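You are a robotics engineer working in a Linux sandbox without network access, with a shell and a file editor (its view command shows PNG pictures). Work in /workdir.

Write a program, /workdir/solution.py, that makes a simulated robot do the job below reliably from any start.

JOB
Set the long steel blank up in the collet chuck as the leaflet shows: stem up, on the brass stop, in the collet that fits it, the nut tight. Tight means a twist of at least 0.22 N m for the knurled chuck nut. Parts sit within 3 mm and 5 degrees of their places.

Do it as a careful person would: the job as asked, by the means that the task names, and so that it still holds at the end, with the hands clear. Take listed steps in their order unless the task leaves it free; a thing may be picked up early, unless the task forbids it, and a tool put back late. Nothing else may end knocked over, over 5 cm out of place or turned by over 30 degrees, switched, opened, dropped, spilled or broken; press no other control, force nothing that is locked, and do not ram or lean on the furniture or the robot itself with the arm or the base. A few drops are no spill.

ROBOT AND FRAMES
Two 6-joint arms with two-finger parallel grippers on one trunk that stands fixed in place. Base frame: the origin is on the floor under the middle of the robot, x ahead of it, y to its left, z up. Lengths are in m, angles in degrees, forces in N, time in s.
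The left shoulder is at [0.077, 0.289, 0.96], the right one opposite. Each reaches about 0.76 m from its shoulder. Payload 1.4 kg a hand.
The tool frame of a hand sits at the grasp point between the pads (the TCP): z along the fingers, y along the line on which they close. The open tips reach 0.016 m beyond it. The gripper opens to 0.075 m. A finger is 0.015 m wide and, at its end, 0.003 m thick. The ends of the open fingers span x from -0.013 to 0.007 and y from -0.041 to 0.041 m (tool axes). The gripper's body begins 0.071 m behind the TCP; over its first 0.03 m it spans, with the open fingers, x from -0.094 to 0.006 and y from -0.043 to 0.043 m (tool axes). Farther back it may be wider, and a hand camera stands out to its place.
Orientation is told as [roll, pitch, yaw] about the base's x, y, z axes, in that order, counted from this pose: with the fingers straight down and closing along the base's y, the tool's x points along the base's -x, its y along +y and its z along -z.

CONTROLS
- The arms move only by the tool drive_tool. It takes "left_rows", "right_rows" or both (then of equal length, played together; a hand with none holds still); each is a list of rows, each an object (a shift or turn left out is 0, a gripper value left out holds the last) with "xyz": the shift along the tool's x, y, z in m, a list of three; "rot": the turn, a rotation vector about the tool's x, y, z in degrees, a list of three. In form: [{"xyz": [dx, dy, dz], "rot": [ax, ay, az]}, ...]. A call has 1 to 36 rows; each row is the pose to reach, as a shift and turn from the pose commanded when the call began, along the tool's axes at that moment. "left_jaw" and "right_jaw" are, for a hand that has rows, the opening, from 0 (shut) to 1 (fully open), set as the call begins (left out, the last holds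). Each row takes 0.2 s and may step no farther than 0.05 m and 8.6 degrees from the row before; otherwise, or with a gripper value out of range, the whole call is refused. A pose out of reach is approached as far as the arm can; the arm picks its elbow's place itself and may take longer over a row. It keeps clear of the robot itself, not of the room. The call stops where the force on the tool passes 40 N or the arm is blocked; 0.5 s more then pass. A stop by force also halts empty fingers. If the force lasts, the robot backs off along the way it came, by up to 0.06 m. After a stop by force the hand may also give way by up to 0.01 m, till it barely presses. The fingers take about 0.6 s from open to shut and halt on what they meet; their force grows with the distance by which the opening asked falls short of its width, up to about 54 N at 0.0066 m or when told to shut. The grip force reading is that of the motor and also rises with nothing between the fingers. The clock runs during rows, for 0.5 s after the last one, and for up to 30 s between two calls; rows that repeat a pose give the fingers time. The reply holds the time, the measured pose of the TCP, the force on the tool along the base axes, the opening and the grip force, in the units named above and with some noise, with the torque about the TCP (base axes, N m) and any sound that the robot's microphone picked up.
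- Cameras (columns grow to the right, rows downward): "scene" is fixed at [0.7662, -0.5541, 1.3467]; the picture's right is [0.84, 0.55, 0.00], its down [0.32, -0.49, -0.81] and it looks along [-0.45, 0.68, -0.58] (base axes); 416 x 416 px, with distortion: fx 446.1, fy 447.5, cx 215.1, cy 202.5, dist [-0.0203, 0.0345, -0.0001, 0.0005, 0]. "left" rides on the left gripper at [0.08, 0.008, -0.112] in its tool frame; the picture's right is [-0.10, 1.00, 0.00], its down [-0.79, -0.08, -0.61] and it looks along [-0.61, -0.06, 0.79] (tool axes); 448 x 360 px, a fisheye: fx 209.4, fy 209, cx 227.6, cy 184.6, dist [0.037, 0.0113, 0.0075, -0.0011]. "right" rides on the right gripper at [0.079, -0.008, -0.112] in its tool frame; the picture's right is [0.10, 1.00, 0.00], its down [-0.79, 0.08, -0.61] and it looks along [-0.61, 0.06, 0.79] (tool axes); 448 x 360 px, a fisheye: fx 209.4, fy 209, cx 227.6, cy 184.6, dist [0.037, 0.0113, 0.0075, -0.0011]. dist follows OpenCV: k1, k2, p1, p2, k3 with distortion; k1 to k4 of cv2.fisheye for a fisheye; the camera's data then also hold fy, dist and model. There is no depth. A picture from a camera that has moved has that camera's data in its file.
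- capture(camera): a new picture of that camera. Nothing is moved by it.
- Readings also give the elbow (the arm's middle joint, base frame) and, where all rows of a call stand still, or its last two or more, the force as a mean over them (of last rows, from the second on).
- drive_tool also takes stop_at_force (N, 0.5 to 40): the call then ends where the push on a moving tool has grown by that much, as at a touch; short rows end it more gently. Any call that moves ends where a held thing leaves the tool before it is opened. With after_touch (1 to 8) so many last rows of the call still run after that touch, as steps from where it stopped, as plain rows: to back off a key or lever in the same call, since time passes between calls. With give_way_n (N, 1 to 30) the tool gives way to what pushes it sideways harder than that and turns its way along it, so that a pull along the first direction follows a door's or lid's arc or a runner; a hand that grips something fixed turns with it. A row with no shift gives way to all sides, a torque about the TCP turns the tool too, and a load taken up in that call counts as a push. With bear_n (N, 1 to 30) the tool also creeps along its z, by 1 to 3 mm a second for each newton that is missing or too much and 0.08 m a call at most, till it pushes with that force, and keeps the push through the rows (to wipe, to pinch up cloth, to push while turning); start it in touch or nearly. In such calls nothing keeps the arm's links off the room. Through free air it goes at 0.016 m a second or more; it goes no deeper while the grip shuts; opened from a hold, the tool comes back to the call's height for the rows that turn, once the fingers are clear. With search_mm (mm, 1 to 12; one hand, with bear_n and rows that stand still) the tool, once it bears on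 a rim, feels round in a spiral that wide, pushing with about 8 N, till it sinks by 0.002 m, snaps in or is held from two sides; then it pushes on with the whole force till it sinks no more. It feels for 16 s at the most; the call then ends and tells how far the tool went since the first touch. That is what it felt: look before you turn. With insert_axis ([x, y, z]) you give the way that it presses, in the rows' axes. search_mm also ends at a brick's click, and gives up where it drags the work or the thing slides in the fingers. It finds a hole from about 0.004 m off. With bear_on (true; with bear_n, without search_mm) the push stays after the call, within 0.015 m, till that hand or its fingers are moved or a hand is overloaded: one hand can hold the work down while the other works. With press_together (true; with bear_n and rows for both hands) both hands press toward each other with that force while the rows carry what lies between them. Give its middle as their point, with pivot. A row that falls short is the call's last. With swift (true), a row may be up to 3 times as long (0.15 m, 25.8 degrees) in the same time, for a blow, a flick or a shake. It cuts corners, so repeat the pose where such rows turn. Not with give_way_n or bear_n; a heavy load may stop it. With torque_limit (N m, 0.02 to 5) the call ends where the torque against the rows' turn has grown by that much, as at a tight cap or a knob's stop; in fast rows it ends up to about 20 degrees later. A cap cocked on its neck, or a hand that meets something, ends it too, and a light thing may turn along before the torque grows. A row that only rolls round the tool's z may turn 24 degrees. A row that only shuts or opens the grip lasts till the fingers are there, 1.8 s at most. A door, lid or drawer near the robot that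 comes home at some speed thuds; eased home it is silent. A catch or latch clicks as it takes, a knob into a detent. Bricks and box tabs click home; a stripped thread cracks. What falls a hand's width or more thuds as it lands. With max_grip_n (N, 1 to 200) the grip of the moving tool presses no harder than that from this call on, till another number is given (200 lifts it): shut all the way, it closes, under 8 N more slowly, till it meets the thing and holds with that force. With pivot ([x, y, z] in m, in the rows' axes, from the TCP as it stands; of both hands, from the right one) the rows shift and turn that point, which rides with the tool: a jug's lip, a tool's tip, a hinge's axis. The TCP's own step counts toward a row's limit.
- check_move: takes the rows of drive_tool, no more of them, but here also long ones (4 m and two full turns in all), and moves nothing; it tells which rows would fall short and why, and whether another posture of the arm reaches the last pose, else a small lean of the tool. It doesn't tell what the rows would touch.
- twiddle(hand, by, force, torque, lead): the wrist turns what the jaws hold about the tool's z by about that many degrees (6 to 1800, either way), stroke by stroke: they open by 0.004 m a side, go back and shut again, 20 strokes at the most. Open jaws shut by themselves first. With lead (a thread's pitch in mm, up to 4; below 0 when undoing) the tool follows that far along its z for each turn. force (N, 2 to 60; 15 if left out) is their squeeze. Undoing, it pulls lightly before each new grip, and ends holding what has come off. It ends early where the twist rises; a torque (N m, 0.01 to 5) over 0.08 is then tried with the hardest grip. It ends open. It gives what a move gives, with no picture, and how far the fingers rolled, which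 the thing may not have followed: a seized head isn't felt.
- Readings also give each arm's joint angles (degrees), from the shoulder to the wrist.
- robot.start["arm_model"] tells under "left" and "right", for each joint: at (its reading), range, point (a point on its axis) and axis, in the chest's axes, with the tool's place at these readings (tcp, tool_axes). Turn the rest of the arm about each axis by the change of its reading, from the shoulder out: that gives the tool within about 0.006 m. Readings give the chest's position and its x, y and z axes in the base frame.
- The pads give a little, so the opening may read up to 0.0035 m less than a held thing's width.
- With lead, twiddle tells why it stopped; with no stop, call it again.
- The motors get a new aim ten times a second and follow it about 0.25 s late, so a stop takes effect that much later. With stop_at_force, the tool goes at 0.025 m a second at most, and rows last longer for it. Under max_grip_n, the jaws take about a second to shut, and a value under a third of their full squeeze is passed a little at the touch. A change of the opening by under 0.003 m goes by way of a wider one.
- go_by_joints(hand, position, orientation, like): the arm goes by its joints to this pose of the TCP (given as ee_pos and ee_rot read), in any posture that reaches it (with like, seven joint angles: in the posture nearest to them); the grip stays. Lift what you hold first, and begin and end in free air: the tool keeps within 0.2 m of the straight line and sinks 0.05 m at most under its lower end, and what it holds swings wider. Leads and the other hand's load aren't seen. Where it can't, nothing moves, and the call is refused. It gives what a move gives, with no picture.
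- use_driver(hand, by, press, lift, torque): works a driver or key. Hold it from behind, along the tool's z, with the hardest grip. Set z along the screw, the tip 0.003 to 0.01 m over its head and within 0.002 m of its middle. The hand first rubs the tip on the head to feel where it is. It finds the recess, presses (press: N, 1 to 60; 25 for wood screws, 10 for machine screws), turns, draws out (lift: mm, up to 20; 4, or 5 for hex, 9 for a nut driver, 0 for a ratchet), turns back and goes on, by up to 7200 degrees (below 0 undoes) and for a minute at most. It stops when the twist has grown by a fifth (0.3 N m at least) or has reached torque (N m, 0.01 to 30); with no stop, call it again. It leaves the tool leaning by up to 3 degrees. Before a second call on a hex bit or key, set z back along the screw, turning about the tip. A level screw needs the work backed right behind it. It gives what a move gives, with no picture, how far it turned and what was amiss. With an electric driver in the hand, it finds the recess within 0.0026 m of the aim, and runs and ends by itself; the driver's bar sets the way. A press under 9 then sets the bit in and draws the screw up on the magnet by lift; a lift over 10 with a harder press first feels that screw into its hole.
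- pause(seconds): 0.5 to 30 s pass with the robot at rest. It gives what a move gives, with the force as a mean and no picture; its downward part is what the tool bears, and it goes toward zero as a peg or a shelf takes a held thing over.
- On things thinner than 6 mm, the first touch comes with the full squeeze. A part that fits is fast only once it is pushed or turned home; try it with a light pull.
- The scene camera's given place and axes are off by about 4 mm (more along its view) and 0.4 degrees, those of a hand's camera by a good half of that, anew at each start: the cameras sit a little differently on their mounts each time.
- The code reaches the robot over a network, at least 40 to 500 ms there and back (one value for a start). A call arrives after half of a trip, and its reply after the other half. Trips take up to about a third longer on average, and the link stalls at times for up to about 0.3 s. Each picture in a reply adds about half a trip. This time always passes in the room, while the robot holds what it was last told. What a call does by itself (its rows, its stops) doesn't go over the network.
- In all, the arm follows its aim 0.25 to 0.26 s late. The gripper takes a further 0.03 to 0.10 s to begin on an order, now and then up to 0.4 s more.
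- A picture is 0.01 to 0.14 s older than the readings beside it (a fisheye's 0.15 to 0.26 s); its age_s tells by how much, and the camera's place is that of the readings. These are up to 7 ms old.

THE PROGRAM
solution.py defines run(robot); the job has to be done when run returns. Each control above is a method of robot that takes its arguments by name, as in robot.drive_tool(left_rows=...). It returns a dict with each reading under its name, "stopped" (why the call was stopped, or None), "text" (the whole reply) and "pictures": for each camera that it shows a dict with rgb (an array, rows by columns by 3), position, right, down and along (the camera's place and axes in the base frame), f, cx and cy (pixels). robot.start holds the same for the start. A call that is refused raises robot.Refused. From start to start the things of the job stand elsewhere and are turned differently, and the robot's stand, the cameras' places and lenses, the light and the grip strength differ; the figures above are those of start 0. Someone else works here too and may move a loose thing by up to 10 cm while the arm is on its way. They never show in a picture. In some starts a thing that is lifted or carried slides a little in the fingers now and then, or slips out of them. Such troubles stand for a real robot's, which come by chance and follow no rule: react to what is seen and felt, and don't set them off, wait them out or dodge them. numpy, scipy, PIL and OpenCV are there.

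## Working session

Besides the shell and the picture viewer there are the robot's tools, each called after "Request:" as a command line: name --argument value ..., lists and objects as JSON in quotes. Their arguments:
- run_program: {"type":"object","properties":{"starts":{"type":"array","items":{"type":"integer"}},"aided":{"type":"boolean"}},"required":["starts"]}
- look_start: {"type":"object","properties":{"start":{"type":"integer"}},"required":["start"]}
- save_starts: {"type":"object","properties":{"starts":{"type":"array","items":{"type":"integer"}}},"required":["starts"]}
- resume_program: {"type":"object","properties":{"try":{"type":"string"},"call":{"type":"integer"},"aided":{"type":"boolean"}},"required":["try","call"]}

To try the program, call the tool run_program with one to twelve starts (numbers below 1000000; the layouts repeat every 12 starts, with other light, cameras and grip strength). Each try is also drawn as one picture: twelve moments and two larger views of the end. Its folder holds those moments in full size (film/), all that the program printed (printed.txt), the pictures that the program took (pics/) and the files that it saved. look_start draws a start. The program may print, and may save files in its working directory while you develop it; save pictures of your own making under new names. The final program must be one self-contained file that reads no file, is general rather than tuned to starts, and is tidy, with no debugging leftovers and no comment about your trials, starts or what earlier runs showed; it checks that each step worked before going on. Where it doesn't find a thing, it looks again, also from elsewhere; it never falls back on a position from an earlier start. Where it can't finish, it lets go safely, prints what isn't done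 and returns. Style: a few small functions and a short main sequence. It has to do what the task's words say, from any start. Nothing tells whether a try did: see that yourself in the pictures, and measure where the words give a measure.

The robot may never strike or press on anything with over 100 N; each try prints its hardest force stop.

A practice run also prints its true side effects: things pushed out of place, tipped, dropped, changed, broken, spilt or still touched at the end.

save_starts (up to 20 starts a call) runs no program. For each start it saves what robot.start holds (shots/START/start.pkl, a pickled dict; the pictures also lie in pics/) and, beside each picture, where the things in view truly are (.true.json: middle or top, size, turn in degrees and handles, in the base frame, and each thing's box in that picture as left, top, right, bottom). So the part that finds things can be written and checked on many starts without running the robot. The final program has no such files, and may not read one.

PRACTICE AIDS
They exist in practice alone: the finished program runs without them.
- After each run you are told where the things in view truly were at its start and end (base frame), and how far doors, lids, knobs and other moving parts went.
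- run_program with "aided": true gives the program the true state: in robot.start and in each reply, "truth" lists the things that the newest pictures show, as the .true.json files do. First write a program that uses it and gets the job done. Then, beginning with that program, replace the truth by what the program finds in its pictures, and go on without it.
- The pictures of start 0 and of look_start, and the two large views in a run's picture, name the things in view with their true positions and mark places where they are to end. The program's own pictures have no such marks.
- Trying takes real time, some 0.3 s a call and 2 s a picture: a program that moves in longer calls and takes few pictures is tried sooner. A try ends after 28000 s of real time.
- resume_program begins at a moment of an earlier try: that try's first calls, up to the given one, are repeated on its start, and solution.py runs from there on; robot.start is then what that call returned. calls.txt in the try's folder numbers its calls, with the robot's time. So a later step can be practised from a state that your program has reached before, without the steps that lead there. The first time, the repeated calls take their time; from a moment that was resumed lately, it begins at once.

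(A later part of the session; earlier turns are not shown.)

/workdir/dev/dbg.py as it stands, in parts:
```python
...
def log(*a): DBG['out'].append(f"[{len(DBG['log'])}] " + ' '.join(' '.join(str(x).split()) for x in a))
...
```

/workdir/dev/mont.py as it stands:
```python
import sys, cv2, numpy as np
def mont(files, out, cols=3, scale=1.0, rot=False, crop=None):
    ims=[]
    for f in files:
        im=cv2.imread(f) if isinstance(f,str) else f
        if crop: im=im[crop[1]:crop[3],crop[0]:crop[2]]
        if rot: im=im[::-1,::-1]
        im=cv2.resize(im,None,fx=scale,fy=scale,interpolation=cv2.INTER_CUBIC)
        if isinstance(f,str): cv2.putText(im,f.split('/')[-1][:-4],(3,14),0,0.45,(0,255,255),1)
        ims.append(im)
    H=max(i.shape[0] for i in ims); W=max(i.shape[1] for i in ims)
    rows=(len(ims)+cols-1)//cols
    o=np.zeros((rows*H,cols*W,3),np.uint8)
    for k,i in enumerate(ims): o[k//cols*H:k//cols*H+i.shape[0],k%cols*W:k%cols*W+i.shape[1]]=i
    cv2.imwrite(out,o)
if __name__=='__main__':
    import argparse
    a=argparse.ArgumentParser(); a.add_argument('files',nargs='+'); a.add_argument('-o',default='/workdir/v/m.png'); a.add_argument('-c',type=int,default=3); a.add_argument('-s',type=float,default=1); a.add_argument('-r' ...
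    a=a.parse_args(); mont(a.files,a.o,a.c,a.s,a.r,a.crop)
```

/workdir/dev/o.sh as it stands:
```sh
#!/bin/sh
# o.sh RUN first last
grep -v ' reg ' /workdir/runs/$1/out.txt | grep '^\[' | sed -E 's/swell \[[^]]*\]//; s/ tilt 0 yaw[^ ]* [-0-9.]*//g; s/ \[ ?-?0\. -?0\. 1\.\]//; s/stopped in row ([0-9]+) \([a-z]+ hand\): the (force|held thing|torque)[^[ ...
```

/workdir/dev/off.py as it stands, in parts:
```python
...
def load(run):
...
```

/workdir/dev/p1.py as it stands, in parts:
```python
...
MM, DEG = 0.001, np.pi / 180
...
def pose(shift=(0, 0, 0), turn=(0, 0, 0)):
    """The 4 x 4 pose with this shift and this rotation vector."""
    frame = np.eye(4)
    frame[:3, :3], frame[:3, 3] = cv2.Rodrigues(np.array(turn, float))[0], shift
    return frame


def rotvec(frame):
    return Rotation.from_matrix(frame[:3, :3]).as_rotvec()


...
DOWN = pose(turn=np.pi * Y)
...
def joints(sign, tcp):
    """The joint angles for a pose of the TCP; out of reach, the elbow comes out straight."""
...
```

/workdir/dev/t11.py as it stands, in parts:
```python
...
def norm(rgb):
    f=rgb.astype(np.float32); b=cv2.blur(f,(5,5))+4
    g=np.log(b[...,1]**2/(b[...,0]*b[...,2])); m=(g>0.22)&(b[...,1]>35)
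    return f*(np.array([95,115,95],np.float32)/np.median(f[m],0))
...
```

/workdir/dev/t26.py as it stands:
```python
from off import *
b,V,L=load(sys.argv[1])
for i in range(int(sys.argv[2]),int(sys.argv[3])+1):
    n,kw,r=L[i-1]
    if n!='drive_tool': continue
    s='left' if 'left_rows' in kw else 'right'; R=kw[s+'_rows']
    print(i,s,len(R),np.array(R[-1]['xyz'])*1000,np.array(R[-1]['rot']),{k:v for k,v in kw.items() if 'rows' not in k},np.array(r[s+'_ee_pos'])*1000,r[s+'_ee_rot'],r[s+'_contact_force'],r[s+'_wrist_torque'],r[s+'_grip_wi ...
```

```bash
cd /workdir/dev; sh o.sh 027_start33 333 481 | grep 'miss\|held\|width\|!\|insert' | cut -c1-130 | head -50; python3 t26.py 027_start33 324 372 | cut -c1-200
```

```text
[333] miss [8.47 3.39 2.59]
[336] miss [6.16 1.56 0.72]
[342] miss [ 1.45 -0.6 1. ]
[345] miss [ 0.1 -2.1 -0.51]
[348] miss [-0.41 -2.43 1.44]
[351] miss [ 0.3 -1.47 3.08]
[354] miss [3.02 0.55 3.95]
[357] miss [3.47 0.96 3.6 ]
[360] miss [ 1.8 -0.78 -2.32]
[361] width 24.1
[367] held collet err [-0.4 -0.1 3.6] tilt 27.3 24 foot [14.9 77.6 50.6]
[370] held collet err [-0.4 -0.2 3.6] tilt 27.4 24 foot [15. 77.6 50.6]
[370] miss [-14.93 -77.56 31.41]
[373] held collet err [ 0.4 -1.4 2.6] tilt 28.5 25 foot [15.6 79.6 50.8]
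[373] miss [-15.59 -79.63 31.24]
[376] held collet err [-0.1 -1.4 2.8] tilt 28.2 24 foot [14. 78.5 48.9]
[376] miss [-13.97 -78.58 33.06]
[379] held collet err [-0.8 -1.5 3. ] tilt 28.4 25 foot [14.4 79.5 50.1]
[379] miss [-14.33 -79.55 31.86]
[382] held collet err [-0.7 -1.3 3.1] tilt 28.4 25 foot [14.6 79.7 50.2]
[382] miss [-14.48 -79.77 31.77]
[385] held collet err [-1. -1.1 4. ] tilt 28.4 25 foot [14.2 79.8 49.2]
[385] miss [-14.13 -79.92 32.79]
[388] held collet err [-1.3 -1.1 3.1] tilt 28.5 25 foot [15. 81. 49.3]
[388] miss [-14.86 -81.05 32.74]
[393] held collet err [-1.1 -0.7 3.9] tilt 26.1 22 foot [ 5.5 87.2 26.7]
[396] held collet err [-0.4 -1. 3.3] tilt 26.2 22 foot [ 6.3 88. 26.1]
[396] miss [ -6.21 -87.98 55.87]
[399] held collet err [-0.9 -1. 4.1] tilt 26.3 22 foot [ 4.7 86. 22.9]
[399] miss [ -4.64 -86.05 59.05]
[402] held collet err [-0.1 -0.9 4. ] tilt 26.3 22 foot [ 4.5 86. 22.9]
[402] miss [ -4.43 -86.1 59.09]
[405] held collet err [-0.3 -0.9 4.2] tilt 26.3 22 foot [ 4.3 86. 22. ]
[405] miss [ -4.23 -86.14 59.97]
[408] held collet err [-0.7 -1. 3.9] tilt 26.5 23 foot [ 6. 89.1 23.8]
[408] miss [ -5.83 -89.2 58.24]
[411] held collet err [-1.1 -0.8 3.9] tilt 26.6 23 foot [ 5.6 89.3 22.8]
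[411] miss [ -5.45 -89.41 59.21]
[414] held collet err [-0.7 -1.4 3.8] tilt 26.7 23 foot [ 6. 90.8 22.7]
[414] miss [ -5.83 -90.9 59.32]
[419] held collet err [ 1.3 -5.4 10. ] tilt 17.5 16 foot [-0.6 71.5 12.8]
[422] held collet err [-0.9 -0.8 3.5] tilt 18.6 14 foot [-2.4 77. 5.4]
[422] miss [ 4.21 -78.74 76.59]
[425] held collet err [ 0.1 -1.1 3.3] tilt 18.7 14 foot [-1.3 76.8 5.3]
[425] miss [ 3.06 -78.59 76.71]
[428] held collet err [-0.9 -1.2 3.5] tilt 18.5 14 foot [-1.3 77.6 5.4]
[428] miss [ 3.01 -79.4 76.61]
[431] held collet err [-0.5 -0.8 3.9] tilt 18.4 14 foot [-0.8 78. 5.9]
[431] miss [ 2.52 -79.81 76.14]
[434] held collet err [-0.1 -0.4 4.1] tilt 18.2 14 foot [-0.3 78.4 6. ]
324 left 17 [-40.99 249.78 -77.99] [-10.24  16.68  -4.61] {} [362.5 303.2 936.9] [6.0, -12.3, 17.0] [3.4, -0.5, 0.3] [0.01, -0.06, 0.01] 0.0749 None
325 left 17 [117.9  148.94 -78.92] [ 6.01 14.59 -9.08] {} [ 191.4  397.9 1003.7] [-0.8, 1.9, 26.8] [2.1, 0.3, 1.0] [0.07, 0.01, 0.02] 0.0749 None
326 right 17 [-144.49  122.56    0.94] [-13.17  -3.47 -52.04] {'right_jaw': 0.5866666666666667} [ 365.7 -340.4  993.6] [10.8, -7.6, 29.0] [4.3, -1.1, 1.4] [-0.07, 0.03, -0.04] 0.044 None
327 right 17 [-182.23  100.25  113.57] [-14.93  -5.71 -51.21] {} [ 475.6 -143.4  928.8] [11.6, -24.4, 80.0] [-6.1, -1.4, -1.9] [-0.02, -0.04, 0.0] 0.044 None
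328 right 13 [-132.66   31.14  163.01] [-12.33  -7.79 -36.9 ] {} [447.2  48.3 845.3] [2.2, -37.0, 121.8] [-3.2, -1.7, 1.3] [-0.03, -0.06, -0.05] 0.044 None
331 right 6 [38.04 -7.79 45.55] [-2.05 -0.18 -2.09] {} [451.   50.6 782.6] [2.7, -37.3, 124.2] [3.3, 1.9, -2.3] [-0.02, 0.03, 0.02] 0.044 None
334 right 4 [ 0.18 -0.07  0.01] [-0.04  0.15 -0.28] {'stop_at_force': 22} [451.8  50.5 782.9] [2.4, -37.3, 124.8] [-3.0, -2.4, 1.1] [0.02, -0.03, -0.04] 0.044 None
337 right 7 [11.12 -2.95 29.45] [-0.35  0.25  0.2 ] {'stop_at_force': 22} [448.7  58.7 753.4] [2.6, -37.1, 124.7] [-3.3, -1.3, 1.1] [-0.02, 0.0, 0.0] 0.044 None
340 right 4 [-0.66 -1.62 16.05] [-0.12 -0.14 -0.13] {'stop_at_force': 22} [443.4  68.3 741.7] [2.8, -37.0, 124.7] [-0.8, -0.7, 1.5] [0.03, 0.01, 0.02] 0.044 None
343 right 1 [ 0.19 -0.48 -0.59] [ 0.08  0.1  -0.21] {'stop_at_force': 22} [444.   69.3 741.7] [2.3, -37.1, 125.3] [-1.4, -1.3, 0.9] [0.04, -0.04, -0.04] 0.044 None
346 right 1 [0.88 0.02 1.25] [ 0.13 -0.08 -0.32] {'stop_at_force': 22} [445.1  69.7 741. ] [2.0, -37.1, 125.5] [-1.1, -0.6, 0.9] [0.04, -0.06, -0.02] 0.044 None
349 right 1 [ 0.02 -1.26  0.1 ] [ 0.15  0.   -0.35] {'stop_at_force': 22} [445.   68.2 739.7] [2.0, -37.1, 125.8] [0.2, 1.0, -1.5] [0.0, -0.02, 0.0] 0.044 None
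352 right 2 [-0.4   0.17 -0.03] [-0.25  0.01 -0.04] {'stop_at_force': 22} [442.3  67.3 739.4] [2.8, -37.1, 125.4] [0.7, 1.3, -1.0] [-0.01, 0.02, -0.04] 0.044 None
355 right 2 [-0.12  2.33 -0.09] [-0.5  -0.02  0.19] {'stop_at_force': 22} [441.4  67.2 739.3] [2.9, -37.1, 125.8] [0.5, -0.5, -0.1] [0.03, 0.0, -0.01] 0.044 None
358 right 2 [-1.1   0.31 -3.6 ] [-0. -0.  0.] {'stop_at_force': 22} [443.2  67.1 744.8] [2.4, -37.2, 126.0] [-0.7, -0.9, 1.6] [0.02, -0.02, 0.0] 0.044 None
361 right 2 [ 0. -0. -0.] [ 0.  0. -0.] {'max_grip_n': 40, 'right_jaw': 0.0} [443.6  68.3 747.1] [2.0, -37.3, 126.1] [0.1, 0.2, 3.2] [0.02, -0.05, 0.01] 0.0241 None
362 right 6 [-15.11   1.79 -19.8 ] [ 0.01  0.   -0.  ] {} [440.5  66.2 768.3] [2.7, -37.1, 125.7] [1.9, 0.5, -2.1] [0.02, 0.02, -0.02] 0.0241 None
363 right 17 [ -74.5    87.24 -119.03] [-5.85 28.26  0.39] {} [426.   52.2 864.6] [2.8, -36.9, 125.6] [4.0, 2.3, -0.7] [0.0, -0.01, -0.02] 0.0241 None
364 right 17 [ -4.59   2.4  -20.96] [ 7.66 56.05 -0.04] {} [427.8  42.7 882.8] [-5.1, 18.6, 124.5] [-4.7, -6.3, -0.9] [0.05, 0.02, 0.0] 0.024 None
365 right 4 [-57.65   0.75  55.39] [-0.02  0.01  1.11] {} [410.3  75.5 810.2] [-5.6, 18.7, 123.3] [0.0, -1.3, -1.8] [0.01, 0.01, 0.02] 0.024 None
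368 right 22 [-12.27  -1.26   8.37] [-0.08 -0.29 -4.43] {'stop_at_force': 22} [410.9  76.3 811.8] [-5.9, 18.5, 123.2] [-0.4, -0.2, -0.8] [0.04, -0.03, -0.01] 0.024 None
371 right 32 [11.42  1.42 11.64] [ -4.31 -25.98  10.03] {'stop_at_force': 22} [411.8  77.4 812.1] [-6.1, 17.7, 123.1] [0.3, -1.3, 1.3] [0.01, -0.06, -0.02] 0.024 None
```

```bash
cd /workdir/dev; cat off.py; cat > t40.py <<'E'
# for every drive call: how far the measured end pose is from (last measured pose @ last row)
from off import *
import glob,pickle
def P(r,s): return pose(r[s+'_ee_pos'],Rotation.from_euler('xyz',r[s+'_ee_rot'],degrees=True).as_rotvec())@DOWN
def calls(d):
    S,L=pickle.load(open(d+'/log.pkl','rb')); last=S
    for i,(n,kw,r) in enumerate(L,1):
        if n=='drive_tool':
            s='left' if 'left_rows' in kw else 'right'; R=kw[s+'_rows'][-1]; sg=1 if s=='left' else -1
            cmd=P(last,s)@pose(R['xyz'],np.array(R['rot'])*DEG); m=P(r,s)
            yield i,s,kw,r,cmd,m,(joints(sg,cmd)-joints(sg,m))/DEG
        if 'left_ee_pos' in r: last=r
if __name__=='__main__':
    for d in sorted(glob.glob('/workdir/runs/'+sys.argv[1])):
        for i,s,kw,r,cmd,m,dq in calls(d):
            if abs(dq[:5]).max()>float(sys.argv[2]): print(d[-11:],i,s,len(kw[s+'_rows']),((cmd-m)[:3,3]*1000).round(1),round(norm(rotvec(inv(m)@cmd))/DEG,1),dq.round(1),(r['stopped'] or '')[:40])
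E
python3 t40.py '027*' 1.55 | grep -v stopped | cut -c1-140
```

```text
import sys,pickle,os,glob; sys.path.insert(0,'/workdir'); sys.path.insert(0,'/workdir/dev')
from solution import *
import solution as S
from mont import mont
class R0:
    def __init__(s,start): s.start=start
def load(run):
    start,L=pickle.load(open(glob.glob(f'/workdir/runs/{run}/log.pkl')[0],'rb'))
    b=Bench(R0(start)); V=[]
    for i,(name,kw,r) in enumerate(L):
        if name=='capture':
            c=kw['camera']; arm={'left':b.arms[0],'right':b.arms[1]}.get(c)
            v=View(r['pictures'][c],arm); v.i=i+1; v.r=r; v.name=c; V.append(v)
        elif 'left_ee_pos' in r:
            for a in b.arms: a.note(r)
    return b,V,L
def restore(b,v):
    m,c,s=v.r['est']['belief']; b.belief.mean,b.belief.cov,b.belief.slots=m.copy(),c.copy(),{k:x for k,x in s.items() if k!='swell'}; [b.belief.put(n+' swell',np.zeros(3),.5) for n in TN if n+' swell' not in b.belief]
def bgr(x): return np.ascontiguousarray(np.clip(np.nan_to_num(x),0,255).astype(np.uint8)[...,::-1])
def zoom(v,centre,w=62,h=75,s=5,pts=(),rot=True,gain=1.1):
    c=(v.pixels(centre) if len(centre)==3 else np.array(centre)).round().astype(int)
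    im=cv2.copyMakeBorder(bgr(v.rgb*gain),300,300,300,300,0)[300+c[1]-h:300+c[1]+h,300+c[0]-w:300+c[0]+w]
    im=cv2.resize(im,None,fx=s,fy=s,interpolation=cv2.INTER_CUBIC)
    cols=[(0,255,255),(255,0,255),(0,255,0),(255,128,0)]
    for k,P in enumerate(pts):
        P=np.asarray(P)
        for p in (v.pixels(P) if P.shape[-1]==3 else P):
            q=(p-c+[w,h]+.5)*s-.5; cv2.circle(im,(int(round(q[0])),int(round(q[1]))),1,cols[k%4],-1)
    return np.ascontiguousarray(im[::-1,::-1]) if rot else im
TN={'stop':'depth stop','collet':'red-ringed collet','blank':'long steel blank','nut':'knurled chuck nut'}
def truth(L,upto=None):
    T={}
    for n,kw,r in L[:upto]: T.update({t['name']:t for t in r.get('truth',[])})
    return T
def recal(run,n=8):
    b,V,L=load(run); scene=V[0]; near=next(chuck_candidates([scene])); b.leaflet=find_leaflet([scene],near); S.DBG['log']=[[0,0,{}]]
    for k in range(1,len(V),8):
        W=V[k:k+8]; arm=W[0].arm
        if k>n or arm.calibrated or len(W)<8: break
        it=iter(W)
        def view():
            v=next(it); arm.q=v.q; keep = np.exp(-abs(arm.q - arm.seen_at).max() / (30 * DEG) - 0.06); b.belief.loosen(arm.errors[2], arm.PLAY*[2,1,1,1,1,1] * np.sqrt(1 - keep ** 2), keep); arm.seen_at=arm.q; return v
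        arm.view=view; t=S.travel; S.travel=lambda *a:None; va=S.vantage; S.vantage=lambda *a:1
        S.sight_chuck(b,arm,near); S.calibrate(b,arm); S.travel=t; S.vantage=va
    return b,V,L
027_start25 68 left 13 [ 1.4 -0.4  1.3] 0.2 [ 0.1  0.7 -1.6  0.8 -0.1 -0.2] 
027_start26 93 right 17 [-0.7 -0.3 -0.3] 0.4 [ 0.1 -1.2  2.4 -1.4 -0.3 -0.3] 
027_start27 30 left 17 [-0.8  1.9  0.2] 0.3 [ 0.1 -1.1  2.1 -0.9  0.2  0.1] 
027_start27 42 right 6 [-2.2 -1.1 -0.3] 0.3 [-0.  -1.   1.9 -0.9  0.2 -0.2] 
027_start27 131 right 17 [-3.4  1.2 -0.7] 0.2 [ 0.3 -1.8  3.6 -1.8 -0.1 -0.1] 
027_start27 149 right 2 [0.9 0.5 0.8] 0.6 [ 0.  -0.9  1.7 -1.5 -0.1 -0. ] 
027_start28 182 left 13 [-0.6  0.2 -1.4] 0.4 [-0.  -0.9  1.8 -1.4  0.1  0. ] 
027_start29 125 right 1 [-4.6 -0.6 -0.8] 0.6 [ 0.2 -1.7  3.3 -1.1 -0.1 -0.3] 
027_start31 31 left 2 [-0.1 -0.8 -0.6] 0.4 [-0.1 -0.8  1.7 -1.3  0.   0.1] 
027_start32 38 right 17 [-3.1 -2.2 -0.5] 0.3 [ 0.1 -1.3  2.4 -1.1 -0.1  0.2] 
027_start32 97 left 12 [-1.7  1.2 -1. ] 0.2 [ 0.  -0.9  2.  -1.3 -0.  -0. ] 
027_start33 30 left 2 [-0.2  0.7 -0.8] 0.2 [ 0.1 -0.8  1.7 -1.  -0.2 -0. ] 
027_start33 45 left 7 [ 0.1 -0.5  1. ] 0.2 [-0.  -1.2  2.1 -1.1 -0.   0. ] 
027_start33 48 left 6 [ 0.3  0.1 -0. ] 0.1 [ 0.  -0.8  1.7 -1.   0.   0.1] 
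027_start33 54 left 7 [ 0.7  0.2 -0.9] 0.1 [ 0.1 -0.8  1.7 -1.1 -0.  -0.1] 
027_start33 57 left 7 [-0.6  1.  -1.7] 0.5 [ 0.   2.8 -5.1  2.9  0.  -0.1] 
027_start33 64 left 7 [-1.7  1.2  0.2] 0.2 [ 0.1 -1.1  2.1 -1.  -0.1  0.1] 
027_start33 87 left 17 [-1.8  2.1 -2. ] 0.4 [ 0.2 -0.7  1.6 -1.1 -0.4  0. ] 
027_start33 112 right 9 [2.2 0.1 2.3] 0.3 [-0.1  0.6 -1.6  1.2 -0.2  0.2] 
027_start33 127 right 13 [-1.3 -0.3  0.2] 0.6 [ 0.2 -0.9  1.6 -0.8 -0.4 -0.6] 
027_start33 172 right 5 [-2.5 -4.1  4.4] 1.2 [-0.1 -0.2 -0.6  2.  -0.1  0. ] 
027_start33 328 right 13 [-1.9  0.7 -1.4] 0.2 [ 0.1 -1.8  4.  -2.4  0.2 -0.3] 
027_start33 331 right 6 [ 2.9 -1.4  3.3] 0.2 [-0.3  3.2 -7.3  4.4 -0.1  0.6] 
027_start33 334 right 4 [-1.  -0.3 -0.9] 0.4 [ 0.1 -0.8  1.8 -0.9 -0.2 -0.3] 
027_start33 337 right 7 [0.  0.7 0.2] 0.1 [ 0.1  1.1 -2.3  1.2 -0.1 -0. ] 
027_start33 340 right 4 [ 0.2 -0.5 -0.4] 0.3 [-0.1 -1.3  2.8 -1.5  0.2  0.2] 
027_start33 346 right 1 [-0.4 -0.5  0.6] 0.2 [-0.  -2.9  5.8 -2.9  0.1  0.3] 
027_start33 349 right 1 [0.9 2.2 1.3] 0.4 [ 0.1  1.4 -3.2  1.3  0.  -0.3] 
027_start33 352 right 2 [2.5 1.  0.9] 0.5 [-0.1  1.6 -3.5  1.5 -0.   0.2] 
027_start33 362 right 6 [2.2 1.4 3.7] 0.6 [-0.1  2.3 -5.6  2.7  0.2  0.1] 
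027_start33 363 right 17 [-43.1 -45.6  46.7] 28.7 [  8.8 -16.4  18.5   1.8 -27.1  -7.1] 
027_start33 364 right 17 [2.3 1.4 1.4] 0.5 [ 0.   2.5 -5.   2.5 -0.5 -0. ] 
027_start33 371 right 32 [  6.9 -13.3  -7.8] 27.4 [ -9.4 -18.4  32.4 -20.9  25.3   0.3] 
027_start33 374 right 31 [ 3.6 -2.   1.6] 3.2 [-0.5 -7.7 15.  -8.2  0.7  3.9] 
027_start33 380 right 31 [ 2.3  1.7 -0.2] 4.0 [-0.  -2.8  5.8 -3.1  0.1  4.1] 
027_start33 383 right 32 [3.  1.5 1.3] 4.0 [-0.  -1.8  3.3 -1.8 -0.1  4.1] 
027_start33 386 right 32 [2.2 1.  0.3] 4.2 [-0.   1.2 -2.3  1.6  0.1  4.1] 
027_start33 389 right 32 [2.3 1.6 1.4] 4.1 [ 0.  -3.4  6.6 -3.6 -0.   4.2] 
027_start33 390 right 19 [-5.3 21.9 73.5] 30.7 [  7.5  -0.3  -2.3  13.5 -23.8   5.4] 
027_start33 391 right 4 [ -5.1  11.8 -32.2] 0.6 [ 1.3  4.5 -1.7 -2.5 -0.5 -1.5] 
027_start33 394 right 27 [ -4.5   6.6 -11.5] 1.0 [ 0.8  2.3 -2.  -0.1  0.   0.2] 
027_start33 397 right 33 [  5.7 -14.9  -5.4] 26.9 [ -9.2 -20.4  35.7 -23.6  24.8   1.8] 
027_start33 400 right 32 [6.4 4.8 1.2] 5.2 [-0.3  3.  -6.2  3.6  0.2  5.3] 
027_start33 409 right 32 [2.1 0.6 0.6] 5.1 [-0.  -6.6 13.4 -7.4  0.   5.4] 
027_start33 415 right 32 [-0.7 -4.5 -1. ] 5.3 [ -0.1 -10.5  21.5 -11.3   0.1   5.5] 
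027_start33 416 right 19 [-2.5 38.6 32.9] 23.4 [  6.6   1.4   0.    8.  -18.4   2.1] 
027_start33 417 right 5 [ -3.6   2.7 -13.8] 2.4 [-0.1  0.4  1.2 -2.3  2.4  0.1] 
027_start33 420 right 26 [ 0.2 -4.4 -5.9] 2.6 [  0.3  -8.4  19.1 -12.4  -1.9   1.2] 
027_start33 423 right 32 [  4.9 -10.5  -3.8] 19.0 [ -6.2 -15.9  26.1 -16.1  17.8   3.9] 
027_start33 426 right 32 [4.7 2.9 0.9] 5.4 [-0.2  1.6 -3.5  1.8  0.2  5.6] 
027_start33 429 right 32 [-0.6 -3.3 -1.3] 5.6 [  0.   -9.2  19.2 -10.   -0.1   5.5] 
027_start33 432 right 32 [ 2.3  2.8 -0.1] 5.5 [ 0.  -2.1  4.4 -2.3  0.1  5.5] 
027_start33 435 right 32 [ 2.5  1.9 -0.3] 5.5 [-0.2 -1.3  2.6 -1.1  0.6  5.5] 
027_start33 438 right 32 [ 0.1 -1.6 -0.3] 5.7 [ 0.2 -7.8 16.5 -8.7 -0.7  5.5] 
027_start33 442 right 19 [-2.8 31.5 30.6] 17.0 [  4.7   1.3  -2.1   7.9 -12.4   2.2] 
027_start33 443 right 4 [-11.1  -6.5  -5.1] 3.1 [ 0.2 -1.2  2.8  0.6  2.6 -0.9] 
027_start33 446 right 29 [ -4.    5.4 -14.8] 3.7 [ 1.2 -2.   8.6 -7.8 -2.5 -2.1] 
027_start33 449 right 32 [ 2.  -6.3 -0.7] 14.4 [ -3.8 -17.3  29.1 -18.4  12.8   2. ] 
027_start33 452 right 32 [ 2.4  1.1 -0.4] 3.2 [-0.1 -1.   2.2 -1.2 -0.   3.3] 
027_start33 455 right 32 [ 1.8  1.5 -0.4] 3.3 [-0.  -1.4  3.  -1.6 -0.   3.4] 
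027_start33 458 right 32 [ 1.7  1.8 -0.1] 3.5 [-0.  -1.6  3.2 -1.7  0.1  3.5] 
027_start33 461 right 32 [4.1 6.5 0.3] 3.5 [ 0.   1.4 -2.9  1.6 -0.1  3.4] 
027_start33 464 right 32 [1.6 1.7 0. ] 3.4 [ 0.  -1.2  2.5 -1.3  0.   3.4] 
027_start33 468 right 15 [ 6.8 68.4 12.2] 3.4 [ 2.5 -0.9 -1.3  3.7  0.3  0.5] 
027_start33 469 right 19 [ 29.3  26.9 -37.6] 58.6 [ -5.8  -1.4   3.2 -22.2  10.1 -41. ] 
027_start33 471 right 17 [ 0.8  2.2 11.4] 4.7 [  1.3   5.4 -12.4   8.4  -3.9   1.3] 
027_start33 472 right 14 [-0.9 -1.7 -3.1] 0.2 [-0.1 -0.8  2.4 -1.7  0.1 -0.1] 
027_start33 475 right 5 [-4.1 -8.5 -8.2] 2.9 [ 0.   0.9 -1.1  2.8 -0.7  0.6] 
027_start33 476 right 2 [ 2.9 14.7  9.3] 4.2 [ 0.  -0.2 -0.2 -3.1  2.2 -0.6] 
027_start33 477 right 6 [-1.  -4.4  4. ] 1.7 [ 0.2 -0.6 -0.4  2.1 -1.4 -0.1] 
027_start34 95 left 17 [ 0.4 -0.  -1.2] 0.7 [ 0.1  1.2 -2.   1.4 -0.3 -0.3] 
027_start34 136 right 2 [-1.3 -0.2 -0.8] 0.4 [ 0.1 -1.   2.1 -1.4  0.1  0.1] 
027_start35 10 left 11 [ 2.7  0.5 -1.3] 0.2 [ 0.2  1.8 -3.2  1.6 -0.1 -0.3] 
027_start35 13 left 10 [-0.8 -0.   0.9] 0.4 [-0.  -1.2  2.1 -1.3 -0.1  0. ] 
027_start35 66 left 3 [ 2.9 -0.1 -0.1] 0.2 [ 0.   2.  -3.9  1.9  0.2  0. ] 
027_start35 69 left 7 [-2.7  1.1 -0.2] 0.2 [-0.  -1.8  3.7 -2.   0.1 -0.1] 
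027_start35 78 left 1 [-0.5  1.  -0.6] 0.1 [ 0.1 -0.9  1.9 -1.2 -0.  -0.1] 
027_start35 98 left 4 [ 1.7 -0.1  1.3] 0.1 [ 0.1  0.7 -1.6  0.9 -0.1 -0.1] 
027_start35 109 left 14 [-0.7  3.1 -3.1] 0.4 [ 0.2 -0.8  2.1 -1.5  0.2 -0. ] 
027_start35 112 left 4 [ 1.6 -2.   1.9] 0.1 [-0.1  0.7 -1.7  1.1  0.1  0.1] 
027_start35 134 right 3 [1.8 2.9 1.3] 0.7 [ 0.3  0.8 -1.7  0.5 -0.6  0.1] 
027_start35 141 right 17 [-2.5 -2.7 -1.2] 0.2 [-0.  -0.8  1.6 -0.7 -0.1  0.2] 
027_start35 145 right 6 [1.7 0.9 2.5] 0.4 [ 0.1  0.9 -2.2  1.4 -0.3 -0.2] 
027_start35 166 right 2 [-0.3  0.6 -1.4] 0.6 [ 0.1  1.1 -2.   1.6 -0.2 -0.2] 
027_start35 222 right 16 [-3.  -1.9 -0.5] 0.2 [-0.  -1.   2.  -0.8  0.   0. ] 
```

```bash
cd /workdir/dev; python3 - <<'E'
import pickle
S,L=pickle.load(open('/workdir/runs/027_start33/log.pkl','rb'))
for i in (362,363,364):
    n,kw,r=L[i-1]; print(i,r['text'].replace('\n',' | ')[:900]); print([k for k in r])
import numpy as np
for R in L[362][1]['right_rows']: print(np.round(np.array(R['xyz'])*1000,1),np.round(R['rot'],1))
E
cat > t41.py <<'E'
# after a call that fell short: was the next call's base the measured or the commanded pose?
from t40 import *
for d in sorted(glob.glob('/workdir/runs/'+sys.argv[1])):
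    if not os.path.exists(d+'/log.pkl'): continue
    prev={}
    try: C=list(calls(d))
    except Exception as e: continue
    for i,s,kw,r,cmd,m,dq in C:
        R=kw[s+'_rows'][-1]; step=pose(R['xyz'],np.array(R['rot'])*DEG)
        dist=lambda a,b:(round(norm((a-b)[:3,3])*1000,1),round(norm(rotvec(inv(a)@b))/DEG,1))
        if s in prev:
            pc,pm,ps=prev[s]; short=dist(pc,pm)
            if (short[0]>7 or short[1]>1.8) and not ps and not r['stopped']:
                h1,h2=dist(cmd,m),dist(pc@step,m)
                w='MEAS' if h1[0]/4+h1[1]<h2[0]/4+h2[1] else 'CMD'
                print(d[-11:],i,'short',short,'meas',h1,'cmd',h2,w)
                if w=='CMD': cmd=pc@step
        prev[s]=cmd,m,r['stopped']
E
python3 t41.py '0*' > /tmp/t41.txt; grep -c MEAS /tmp/t41.txt; grep -c CMD /tmp/t41.txt; grep -v 027_start33 /tmp/t41.txt | sed 's/np.float64//g' | awk 'NR%1==0' | head -70
```

```text
362 clock: 676.9 | left_ee_pos: [0.1911, 0.3978, 1.0037] | left_ee_rot: [-0.8, 1.9, 26.8] | left_contact_force: [0.5, -1.0, 0.2] | left_wrist_torque: [-0.03, 0.0, 0.0] | left_grip_width: 0.0749 | left_grip_force: 0.1 | left_joint angles: [-35.0, -12.2, 0.0, 110.4, 83.8, 89.5, -8.2] | left_elbow: [0.0346, 0.281, 1.2178] | right_ee_pos: [0.4405, 0.0662, 0.7683] | right_ee_rot: [2.7, -37.1, 125.7] | right_contact_force: [1.9, 0.5, -2.1] | right_wrist_torque: [0.02, 0.02, -0.02] | right_grip_width: 0.0241 | right_grip_force: 40.4 | right_joint angles: [36.8, 83.1, 0.0, 18.5, 81.0, 52.9, -90.7] | right_elbow: [0.2855, -0.1294, 0.991] | right joints allow a turn about the tool's z of: [0.0, -20.0] | chest position: [0.0001, 0.0001, 0.96] | chest axes: [[1.0, 0.0, 0.0], [0.0, 1.0, 0.0], [0.0, 0.0, 1.0]]
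['stopped', 'text', 'clock', 'left_ee_pos', 'left_ee_rot', 'left_contact_force', 'left_wrist_torque', 'left_grip_width', 'left_grip_force', 'left_joint angles', 'left_elbow', 'right_ee_pos', 'right_ee_rot', 'right_contact_force', 'right_wrist_torque', 'right_grip_width', 'right_grip_force', 'right_joint angles', 'right_elbow', "right joints allow a turn about the tool's z of", 'chest position', 'chest axes', 'truth', 'pictures']
363 clock: 679.2 | left_ee_pos: [0.1911, 0.3978, 1.0037] | left_ee_rot: [-0.8, 1.9, 26.8] | left_contact_force: [0.3, 0.0, 0.3] | left_wrist_torque: [0.03, 0.05, 0.03] | left_grip_width: 0.0749 | left_grip_force: 0.2 | left_joint angles: [-35.0, -12.2, 0.0, 110.4, 83.8, 89.5, -8.2] | left_elbow: [0.0346, 0.281, 1.2178] | right_ee_pos: [0.426, 0.0522, 0.8646] | right_ee_rot: [2.8, -36.9, 125.6] | right_contact_force: [4.0, 2.3, -0.7] | right_wrist_torque: [0.0, -0.01, -0.02] | right_grip_width: 0.0241 | right_grip_force: 39.6 | right_joint angles: [36.6, 68.4, 0.0, 26.1, 88.3, 53.1, -90.9] | right_elbow: [0.2734, -0.1402, 1.058] | right hand out of reach, approached as far as the arm can: row 6 (row 6: joint 4 at its end (1 is at the shoulder); short by 0.021 m and 0.0 degrees) | right joints allow a turn about the tool's z of: [0.0, -20.0] | chest position: [0.0001, 0.0001, 0.96] | chest axe
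['stopped', 'text', 'clock', 'left_ee_pos', 'left_ee_rot', 'left_contact_force', 'left_wrist_torque', 'left_grip_width', 'left_grip_force', 'left_joint angles', 'left_elbow', 'right_ee_pos', 'right_ee_rot', 'right_contact_force', 'right_wrist_torque', 'right_grip_width', 'right_grip_force', 'right_joint angles', 'right_elbow', 'right hand out of reach, approached as far as the arm can', "right joints allow a turn about the tool's z of", 'chest position', 'chest axes', 'truth', 'pictures']
364 clock: 683.3 | left_ee_pos: [0.1911, 0.3977, 1.0037] | left_ee_rot: [-0.8, 1.9, 26.8] | left_contact_force: [-0.1, 0.3, -0.4] | left_wrist_torque: [0.04, 0.03, 0.04] | left_grip_width: 0.0749 | left_grip_force: 0.1 | left_joint angles: [-35.0, -12.2, 0.0, 110.4, 83.8, 89.5, -8.2] | left_elbow: [0.0346, 0.281, 1.2178] | right_ee_pos: [0.4278, 0.0427, 0.8828] | right_ee_rot: [-5.1, 18.6, 124.5] | right_contact_force: [-4.7, -6.3, -0.9] | right_wrist_torque: [0.05, 0.02, 0.0] | right_grip_width: 0.024 | right_grip_force: 39.2 | right_joint angles: [53.8, 67.0, 0.0, 28.5, 85.8, 109.2, -71.4] | right_elbow: [0.2156, -0.0884, 1.0639] | right joints allow a turn about the tool's z of: [0.0, -40.0] | chest position: [0.0001, 0.0001, 0.96] | chest axes: [[1.0, 0.0, 0.0], [0.0, 1.0, 0.0], [0.0, 0.0, 1.0]]
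['stopped', 'text', 'clock', 'left_ee_pos', 'left_ee_rot', 'left_contact_force', 'left_wrist_torque', 'left_grip_width', 'left_grip_force', 'left_joint angles', 'left_elbow', 'right_ee_pos', 'right_ee_rot', 'right_contact_force', 'right_wrist_torque', 'right_grip_width', 'right_grip_force', 'right_joint angles', 'right_elbow', "right joints allow a turn about the tool's z of", 'chest position', 'chest axes', 'truth', 'pictures']
[ -9.3   8.3 -12.9] [-0.4  0.2  0.3]
[-21.4   8.9 -28.8] [-0.4  0.2  0.3]
[-33.4  14.7 -44.5] [-0.4  0.2  0.3]
[-45.5  20.5 -60.2] [-0.4  0.2  0.3]
[-57.5  26.3 -75.9] [-0.4  0.2  0.3]
[-69.5  32.  -91.6] [-0.4  0.2  0.3]
[ -81.4   42.8 -107. ] [-0.4  0.2  0.3]
[ -93.3   53.6 -122.5] [-0.4  0.2  0.3]
[-105.3   64.3 -138. ] [-0.4  0.2  0.3]
[-100.7   67.7 -133.5] [-1.4  3.6  0.6]
[ -96.3   71.  -129.6] [-2.4  7.1  0.7]
[ -92.1   74.1 -126.4] [-3.2 10.6  0.8]
[ -88.    77.1 -123.8] [-3.9 14.1  0.9]
[ -84.2   79.9 -121.7] [-4.5 17.6  0.8]
[ -80.7   82.6 -120.3] [-5.1 21.2  0.8]
[ -77.4   85.  -119.4] [-5.5 24.7  0.6]
[ -74.5   87.2 -119. ] [-5.9 28.3  0.4]
88
21
/008_start6 36 short ((12.0), (3.0)) meas ((20.0), (8.0)) cmd ((18.8), (6.0)) CMD
/008_start6 39 short ((18.8), (6.0)) meas ((45.6), (13.8)) cmd ((50.3), (12.3)) CMD
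/008_start6 42 short ((50.3), (12.3)) meas ((48.9), (12.2)) cmd ((3.5), (0.4)) CMD
/016_start0 44 short ((14.5), (2.0)) meas ((18.3), (2.6)) cmd ((10.5), (1.7)) CMD
/016_start0 47 short ((10.5), (1.7)) meas ((3.7), (0.6)) cmd ((5.5), (1.1)) MEAS
016_start11 312 short ((1.6), (2.5)) meas ((1.0), (0.7)) cmd ((1.4), (3.1)) MEAS
/016_start3 76 short ((11.1), (1.4)) meas ((1.2), (0.3)) cmd ((0.7), (0.4)) CMD
/016_start4 179 short ((7.9), (1.0)) meas ((6.4), (1.8)) cmd ((14.0), (2.8)) MEAS
/016_start4 185 short ((7.2), (1.5)) meas ((7.4), (1.5)) cmd ((14.7), (3.0)) MEAS
/016_start4 188 short ((7.4), (1.5)) meas ((6.1), (1.3)) cmd ((13.3), (2.8)) MEAS
/017_start3 115 short ((11.2), (1.3)) meas ((3.2), (0.3)) cmd ((3.7), (0.4)) MEAS
/017_start3 121 short ((9.7), (1.1)) meas ((1.3), (0.1)) cmd ((7.3), (0.9)) MEAS
/019_start3 82 short ((17.1), (3.5)) meas ((15.2), (3.6)) cmd ((1.1), (0.2)) CMD
/020_start0 282 short ((1.3), (2.9)) meas ((0.8), (0.7)) cmd ((1.6), (3.5)) MEAS
/020_start1 146 short ((9.8), (2.0)) meas ((4.8), (1.0)) cmd ((1.2), (0.1)) CMD
/020_start1 259 short ((1.1), (2.5)) meas ((0.7), (0.7)) cmd ((1.6), (3.2)) MEAS
/020_start2 185 short ((1.7), (2.0)) meas ((1.4), (1.0)) cmd ((2.5), (1.1)) MEAS
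/020_start2 231 short ((0.5), (2.9)) meas ((1.2), (0.8)) cmd ((0.9), (3.6)) MEAS
/020_start3 290 short ((1.2), (3.3)) meas ((0.5), (0.4)) cmd ((0.8), (3.7)) MEAS
/020_start4 217 short ((1.4), (3.0)) meas ((1.7), (1.0)) cmd ((0.8), (3.9)) MEAS
/020_start5 226 short ((1.9), (3.5)) meas ((2.5), (0.6)) cmd ((1.8), (4.0)) MEAS
/020_start6 113 short ((21.4), (4.9)) meas ((27.1), (5.0)) cmd ((1.4), (0.2)) CMD
/020_start6 121 short ((14.4), (3.3)) meas ((11.1), (2.8)) cmd ((3.0), (0.4)) CMD
/020_start6 254 short ((1.4), (2.1)) meas ((0.7), (1.3)) cmd ((2.1), (0.9)) CMD
/020_start6 269 short ((0.4), (2.3)) meas ((1.6), (1.1)) cmd ((1.5), (3.4)) MEAS
/020_start6 279 short ((1.8), (2.8)) meas ((2.6), (1.0)) cmd ((0.9), (3.8)) MEAS
/020_start7 243 short ((1.0), (3.0)) meas ((2.0), (1.0)) cmd ((1.5), (3.9)) MEAS
/020_start8 234 short ((0.6), (2.2)) meas ((1.9), (0.7)) cmd ((1.6), (2.9)) MEAS
/020_start8 244 short ((1.6), (3.2)) meas ((1.4), (0.9)) cmd ((2.2), (4.0)) MEAS
/020_start9 193 short ((7.9), (1.0)) meas ((4.0), (0.3)) cmd ((7.8), (1.3)) MEAS
/020_start9 263 short ((1.0), (2.6)) meas ((0.3), (0.6)) cmd ((1.0), (3.2)) MEAS
022_start18 364 short ((6.4), (6.2)) meas ((45.8), (16.9)) cmd ((49.1), (22.9)) MEAS
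022_start18 367 short ((45.8), (16.9)) meas ((53.5), (31.6)) cmd ((96.2), (48.0)) MEAS
022_start18 368 short ((53.5), (31.6)) meas ((60.6), (70.5)) cmd ((92.4), (100.4)) MEAS
022_start18 371 short ((60.6), (70.5)) meas ((94.1), (32.4)) cmd ((110.2), (86.6)) MEAS
022_start18 374 short ((94.1), (32.4)) meas ((47.1), (63.5)) cmd ((75.0), (85.4)) MEAS
022_start18 375 short ((47.1), (63.5)) meas ((2.9), (0.3)) cmd ((37.7), (63.5)) MEAS
022_start18 381 short ((136.8), (1.8)) meas ((86.1), (44.3)) cmd ((59.8), (45.9)) CMD
022_start18 384 short ((59.8), (45.9)) meas ((6.7), (12.1)) cmd ((57.9), (56.8)) MEAS
022_start18 387 short ((6.7), (12.1)) meas ((8.3), (12.3)) cmd ((14.4), (24.4)) MEAS
022_start18 390 short ((8.3), (12.3)) meas ((7.0), (11.8)) cmd ((15.1), (24.0)) MEAS
022_start18 393 short ((7.0), (11.8)) meas ((6.2), (11.3)) cmd ((12.9), (23.1)) MEAS
022_start18 394 short ((6.2), (11.3)) meas ((117.8), (70.0)) cmd ((115.9), (62.2)) CMD
024_start21 240 short ((8.1), (1.3)) meas ((1.6), (0.4)) cmd ((7.3), (1.2)) MEAS
025_start15 93 short ((7.3), (1.2)) meas ((3.2), (0.3)) cmd ((8.8), (1.3)) MEAS
025_start15 98 short ((11.9), (1.9)) meas ((0.6), (0.2)) cmd ((11.6), (1.7)) MEAS
026_start16 77 short ((9.1), (1.7)) meas ((11.8), (2.9)) cmd ((21.2), (4.7)) MEAS
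026_start16 80 short ((11.8), (2.9)) meas ((8.8), (2.1)) cmd ((9.6), (1.9)) CMD
026_start16 83 short ((9.6), (1.9)) meas ((2.8), (0.5)) cmd ((8.0), (1.4)) MEAS
026_start17 201 short ((12.3), (2.4)) meas ((3.1), (1.1)) cmd ((3.6), (0.7)) CMD
026_start22 277 short ((7.3), (1.1)) meas ((1.8), (0.0)) cmd ((8.5), (1.1)) MEAS
026_start22 307 short ((7.8), (1.1)) meas ((1.2), (0.2)) cmd ((5.2), (1.0)) MEAS
027_start25 263 short ((1.4), (3.1)) meas ((1.5), (1.1)) cmd ((1.3), (4.2)) MEAS
027_start26 261 short ((0.6), (2.8)) meas ((0.0), (0.7)) cmd ((0.6), (3.5)) MEAS
027_start27 266 short ((1.0), (2.1)) meas ((1.5), (1.6)) cmd ((1.8), (0.7)) CMD
027_start27 279 short ((1.5), (2.3)) meas ((2.7), (0.6)) cmd ((1.5), (2.8)) MEAS
027_start28 251 short ((1.5), (3.1)) meas ((1.3), (0.7)) cmd ((0.6), (3.8)) MEAS
027_start29 248 short ((1.4), (3.0)) meas ((2.1), (1.0)) cmd ((0.8), (3.9)) MEAS
027_start30 304 short ((0.9), (2.3)) meas ((1.2), (1.7)) cmd ((1.0), (0.6)) CMD
027_start30 319 short ((0.8), (2.7)) meas ((0.9), (0.9)) cmd ((0.8), (3.6)) MEAS
027_start31 276 short ((1.6), (3.5)) meas ((1.4), (0.8)) cmd ((0.6), (4.3)) MEAS
027_start32 259 short ((1.9), (2.0)) meas ((0.9), (0.8)) cmd ((2.0), (2.7)) MEAS
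027_start34 266 short ((1.6), (2.9)) meas ((1.3), (0.6)) cmd ((2.0), (3.5)) MEAS
027_start35 308 short ((2.2), (2.2)) meas ((0.5), (1.6)) cmd ((1.9), (0.6)) CMD
027_start35 321 short ((0.8), (2.4)) meas ((1.2), (0.9)) cmd ((1.7), (3.2)) MEAS
027_start36 244 short ((0.6), (2.1)) meas ((1.1), (1.3)) cmd ((0.8), (0.8)) CMD
027_start36 257 short ((0.4), (2.2)) meas ((1.8), (1.0)) cmd ((2.3), (3.1)) MEAS
```

```bash
cd /workdir/dev; cat > t42.py <<'E'
from off import *
for a in sys.argv[1:]:
    run,lo,hi=a.split(':'); S_,L=pickle.load(open(f'/workdir/runs/{run}/log.pkl','rb')); print('==',run)
    s=None
    for i in range(int(lo),int(hi)+1):
        n,kw,r=L[i-1]
        if n=='capture': continue
        if n=='drive_tool': s='left' if 'left_rows' in kw else 'right'; R=kw[s+'_rows']
        if s is None: continue
        extra=[l for l in r['text'].split('\n') if not l.startswith(('left_','right_','chest','clock','taken','stops so far')) and 'allow a turn' not in l]
        print(i,n[:5],*([len(R),(np.array(R[-1]['xyz'])*1000).round(0),np.round(R[-1]['rot'],0),[k for k in kw if 'rows' not in k]] if n=='drive_tool' else []),(np.array(r[s+'_ee_pos'])*1000).round(0),r[s+'_joint angles'],r[s+'_contact_force'],r['clock'],str(extra)[:200])
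E
python3 t42.py 008_start6:33:42 019_start3:79:83 020_start6:110:122 020_start1:143:147 026_start16:74:84
```

```text
== 008_start6
33 drive 5 [-37.  -6.  55.] [ 0. -2. -2.] [] [478. 544. 877.] [-29.7, 56.4, 0.0, 43.8, 71.3, 92.0, 1.6] [-8.7, -6.9, 11.3] 80.9 []
34 pause [478. 544. 877.] [-29.7, 56.4, 0.0, 43.8, 71.3, 92.1, 1.6] [-9.4, -6.9, 11.3] 82.4 []
36 drive 9 [-11. -22.   8.] [ -4.  -1. -38.] ['left_jaw'] [504. 513. 868.] [-28.2, 59.0, 0.0, 41.3, 72.7, 91.2, 35.2] [-0.1, -6.7, 8.4] 85.9 []
37 pause [504. 513. 868.] [-28.2, 59.0, 0.0, 41.3, 72.8, 91.2, 35.2] [0.6, -7.2, 7.5] 87.3 []
39 drive 14 [-33.  38.  -1.] [ 8. -1. 73.] ['left_jaw'] [439. 558. 876.] [-31.3, 57.7, 0.0, 42.8, 79.5, 89.9, -32.0] [-10.4, -1.3, 10.8] 91.8 []
40 pause [439. 558. 875.] [-31.3, 57.7, 0.0, 42.8, 79.5, 89.9, -32.1] [-11.2, -3.2, 11.4] 93.3 []
42 drive 16 [ -5. -40.   5.] [ -3. -10. -30.] ['left_jaw'] [488. 534. 858.] [-29.6, 42.7, 0.0, 73.7, 43.1, 86.0, -4.6] [2.9, 1.0, 0.6] 98.3 []
== 019_start3
81 drive 7 [14. -1. 13.] [-0. -0.  0.] ['stop_at_force'] [404.   8. 816.] [41.8, 27.3, 0.0, 126.6, -25.1, 90.5, 2.7] [-0.6, 0.2, 5.6] 158.6 []
82 drive 5 [ -9.  -0. -23.] [0. 4. 0.] [] [387.  -8. 827.] [41.6, 22.4, 0.0, 125.0, -11.4, 90.5, 3.1] [-0.8, -0.4, 1.1] 160.4 []
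83 pause [387.  -8. 827.] [41.6, 22.4, 0.0, 125.0, -11.4, 90.5, 3.1] [-0.8, -0.2, 0.2] 161.6 []
== 020_start6
110 drive 16 [-55.  58.  -0.] [ 1. -0. 39.] [] [581. 373. 895.] [-3.5, 63.5, 0.0, 27.1, 82.2, 89.2, -79.9] [-7.8, -0.4, -3.2] 210.4 []
111 pause [582. 373. 896.] [-3.5, 63.5, 0.0, 26.9, 82.2, 89.2, -79.9] [-2.4, 0.0, -2.3] 211.9 []
113 drive 3 [  5. -17.  59.] [ 5.  1. -0.] ['left_jaw'] [544. 371. 837.] [-3.5, 62.5, 0.0, 42.4, 77.7, 89.4, -80.2] [7.3, 0.8, 0.4] 214.4 []
114 pause [544. 372. 836.] [-3.5, 62.7, 0.0, 42.1, 78.0, 89.4, -80.3] [-0.3, 0.5, -0.4] 215.9 []
116 drive 9 [-7. 29. 33.] [-5. -1. -0.] ['stop_at_force'] [558. 371. 805.] [-3.2, 66.1, 0.0, 42.4, 72.2, 90.1, -79.3] [-3.5, -0.6, 4.5] 219.6 []
117 pause [558. 371. 805.] [-3.2, 66.1, 0.0, 42.4, 72.2, 90.1, -79.3] [-2.7, -0.5, 4.6] 221.1 []
119 pause [558. 371. 805.] [-3.2, 66.1, 0.0, 42.5, 72.1, 90.1, -79.3] [-3.0, 0.0, 5.1] 223.4 []
121 drive 17 [ 10.  -3. -65.] [ -7. -11. -48.] ['left_jaw'] [563. 380. 863.] [-8.3, 55.0, 0.0, 49.6, 62.2, 83.4, -35.7] [5.6, 1.1, 0.7] 228.6 []
122 drive 1 [ 7. -2. -9.] [ 0.  2. -4.] [] [555. 382. 871.] [-8.8, 55.2, 0.0, 47.5, 65.5, 83.6, -32.4] [-8.5, -1.8, -1.0] 229.8 []
== 020_start1
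143 drive 4 [ 9. 11. 60.] [-0.  0.  0.] [] [578.  83. 853.] [21.9, 65.0, 0.0, 34.2, 58.8, 82.5, -18.2] [-9.3, 3.5, -0.6] 224.6 []
144 pause [576.  84. 849.] [21.9, 65.5, 0.0, 33.9, 59.6, 82.5, -18.2] [-8.2, 4.3, -1.0] 225.9 []
146 drive 4 [27.  1. 57.] [ 0.  1. -0.] ['left_jaw'] [571.  89. 784.] [21.6, 66.5, 0.0, 46.4, 47.4, 82.5, -18.0] [-4.6, 1.3, 0.4] 227.9 []
147 pause [572.  88. 785.] [21.6, 66.5, 0.0, 46.2, 47.4, 82.6, -18.0] [-5.2, 2.1, -0.2] 229.2 []
== 026_start16
74 drive 4 [-2. -1. 17.] [ 0. -0. -0.] ['stop_at_force'] [636.  28. 740.] [28.6, 73.3, 0.0, 52.1, 12.0, 106.7, 14.8] [-6.7, 3.3, 5.9] 146.5 []
75 pause [637.  28. 740.] [28.6, 73.3, 0.0, 52.0, 11.9, 106.7, 14.8] [-2.9, 0.9, 4.3] 147.8 []
77 drive 4 [10.  4.  2.] [ 0.  0. -0.] ['stop_at_force'] [641.  30. 738.] [28.2, 72.3, 0.0, 56.4, 5.8, 106.3, 14.8] [3.6, -1.3, 0.4] 150.0 []
78 pause [632.  34. 731.] [28.2, 72.3, 0.0, 56.5, 8.3, 106.5, 14.8] [-0.3, -0.1, 2.8] 151.3 []
80 drive 1 [-11.  -3.   2.] [ 1. -3. -1.] ['stop_at_force'] [636.  33. 731.] [28.1, 72.7, 0.0, 56.1, 7.6, 106.3, 14.7] [-4.8, 1.4, 2.1] 153.1 []
81 pause [636.  33. 732.] [28.1, 72.7, 0.0, 56.1, 7.6, 106.3, 14.7] [-4.0, 2.0, 3.1] 154.4 []
83 drive 2 [ 2. -1. -3.] [-0. -0.  0.] ['stop_at_force'] [635.  32. 732.] [28.3, 72.3, 0.0, 57.1, 6.5, 106.4, 14.7] [2.4, -1.6, -0.2] 156.1 []
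84 pause [634.  31. 732.] [28.3, 72.3, 0.0, 57.0, 6.5, 106.4, 14.7] [-1.1, 0.4, 1.3] 157.4 []
```

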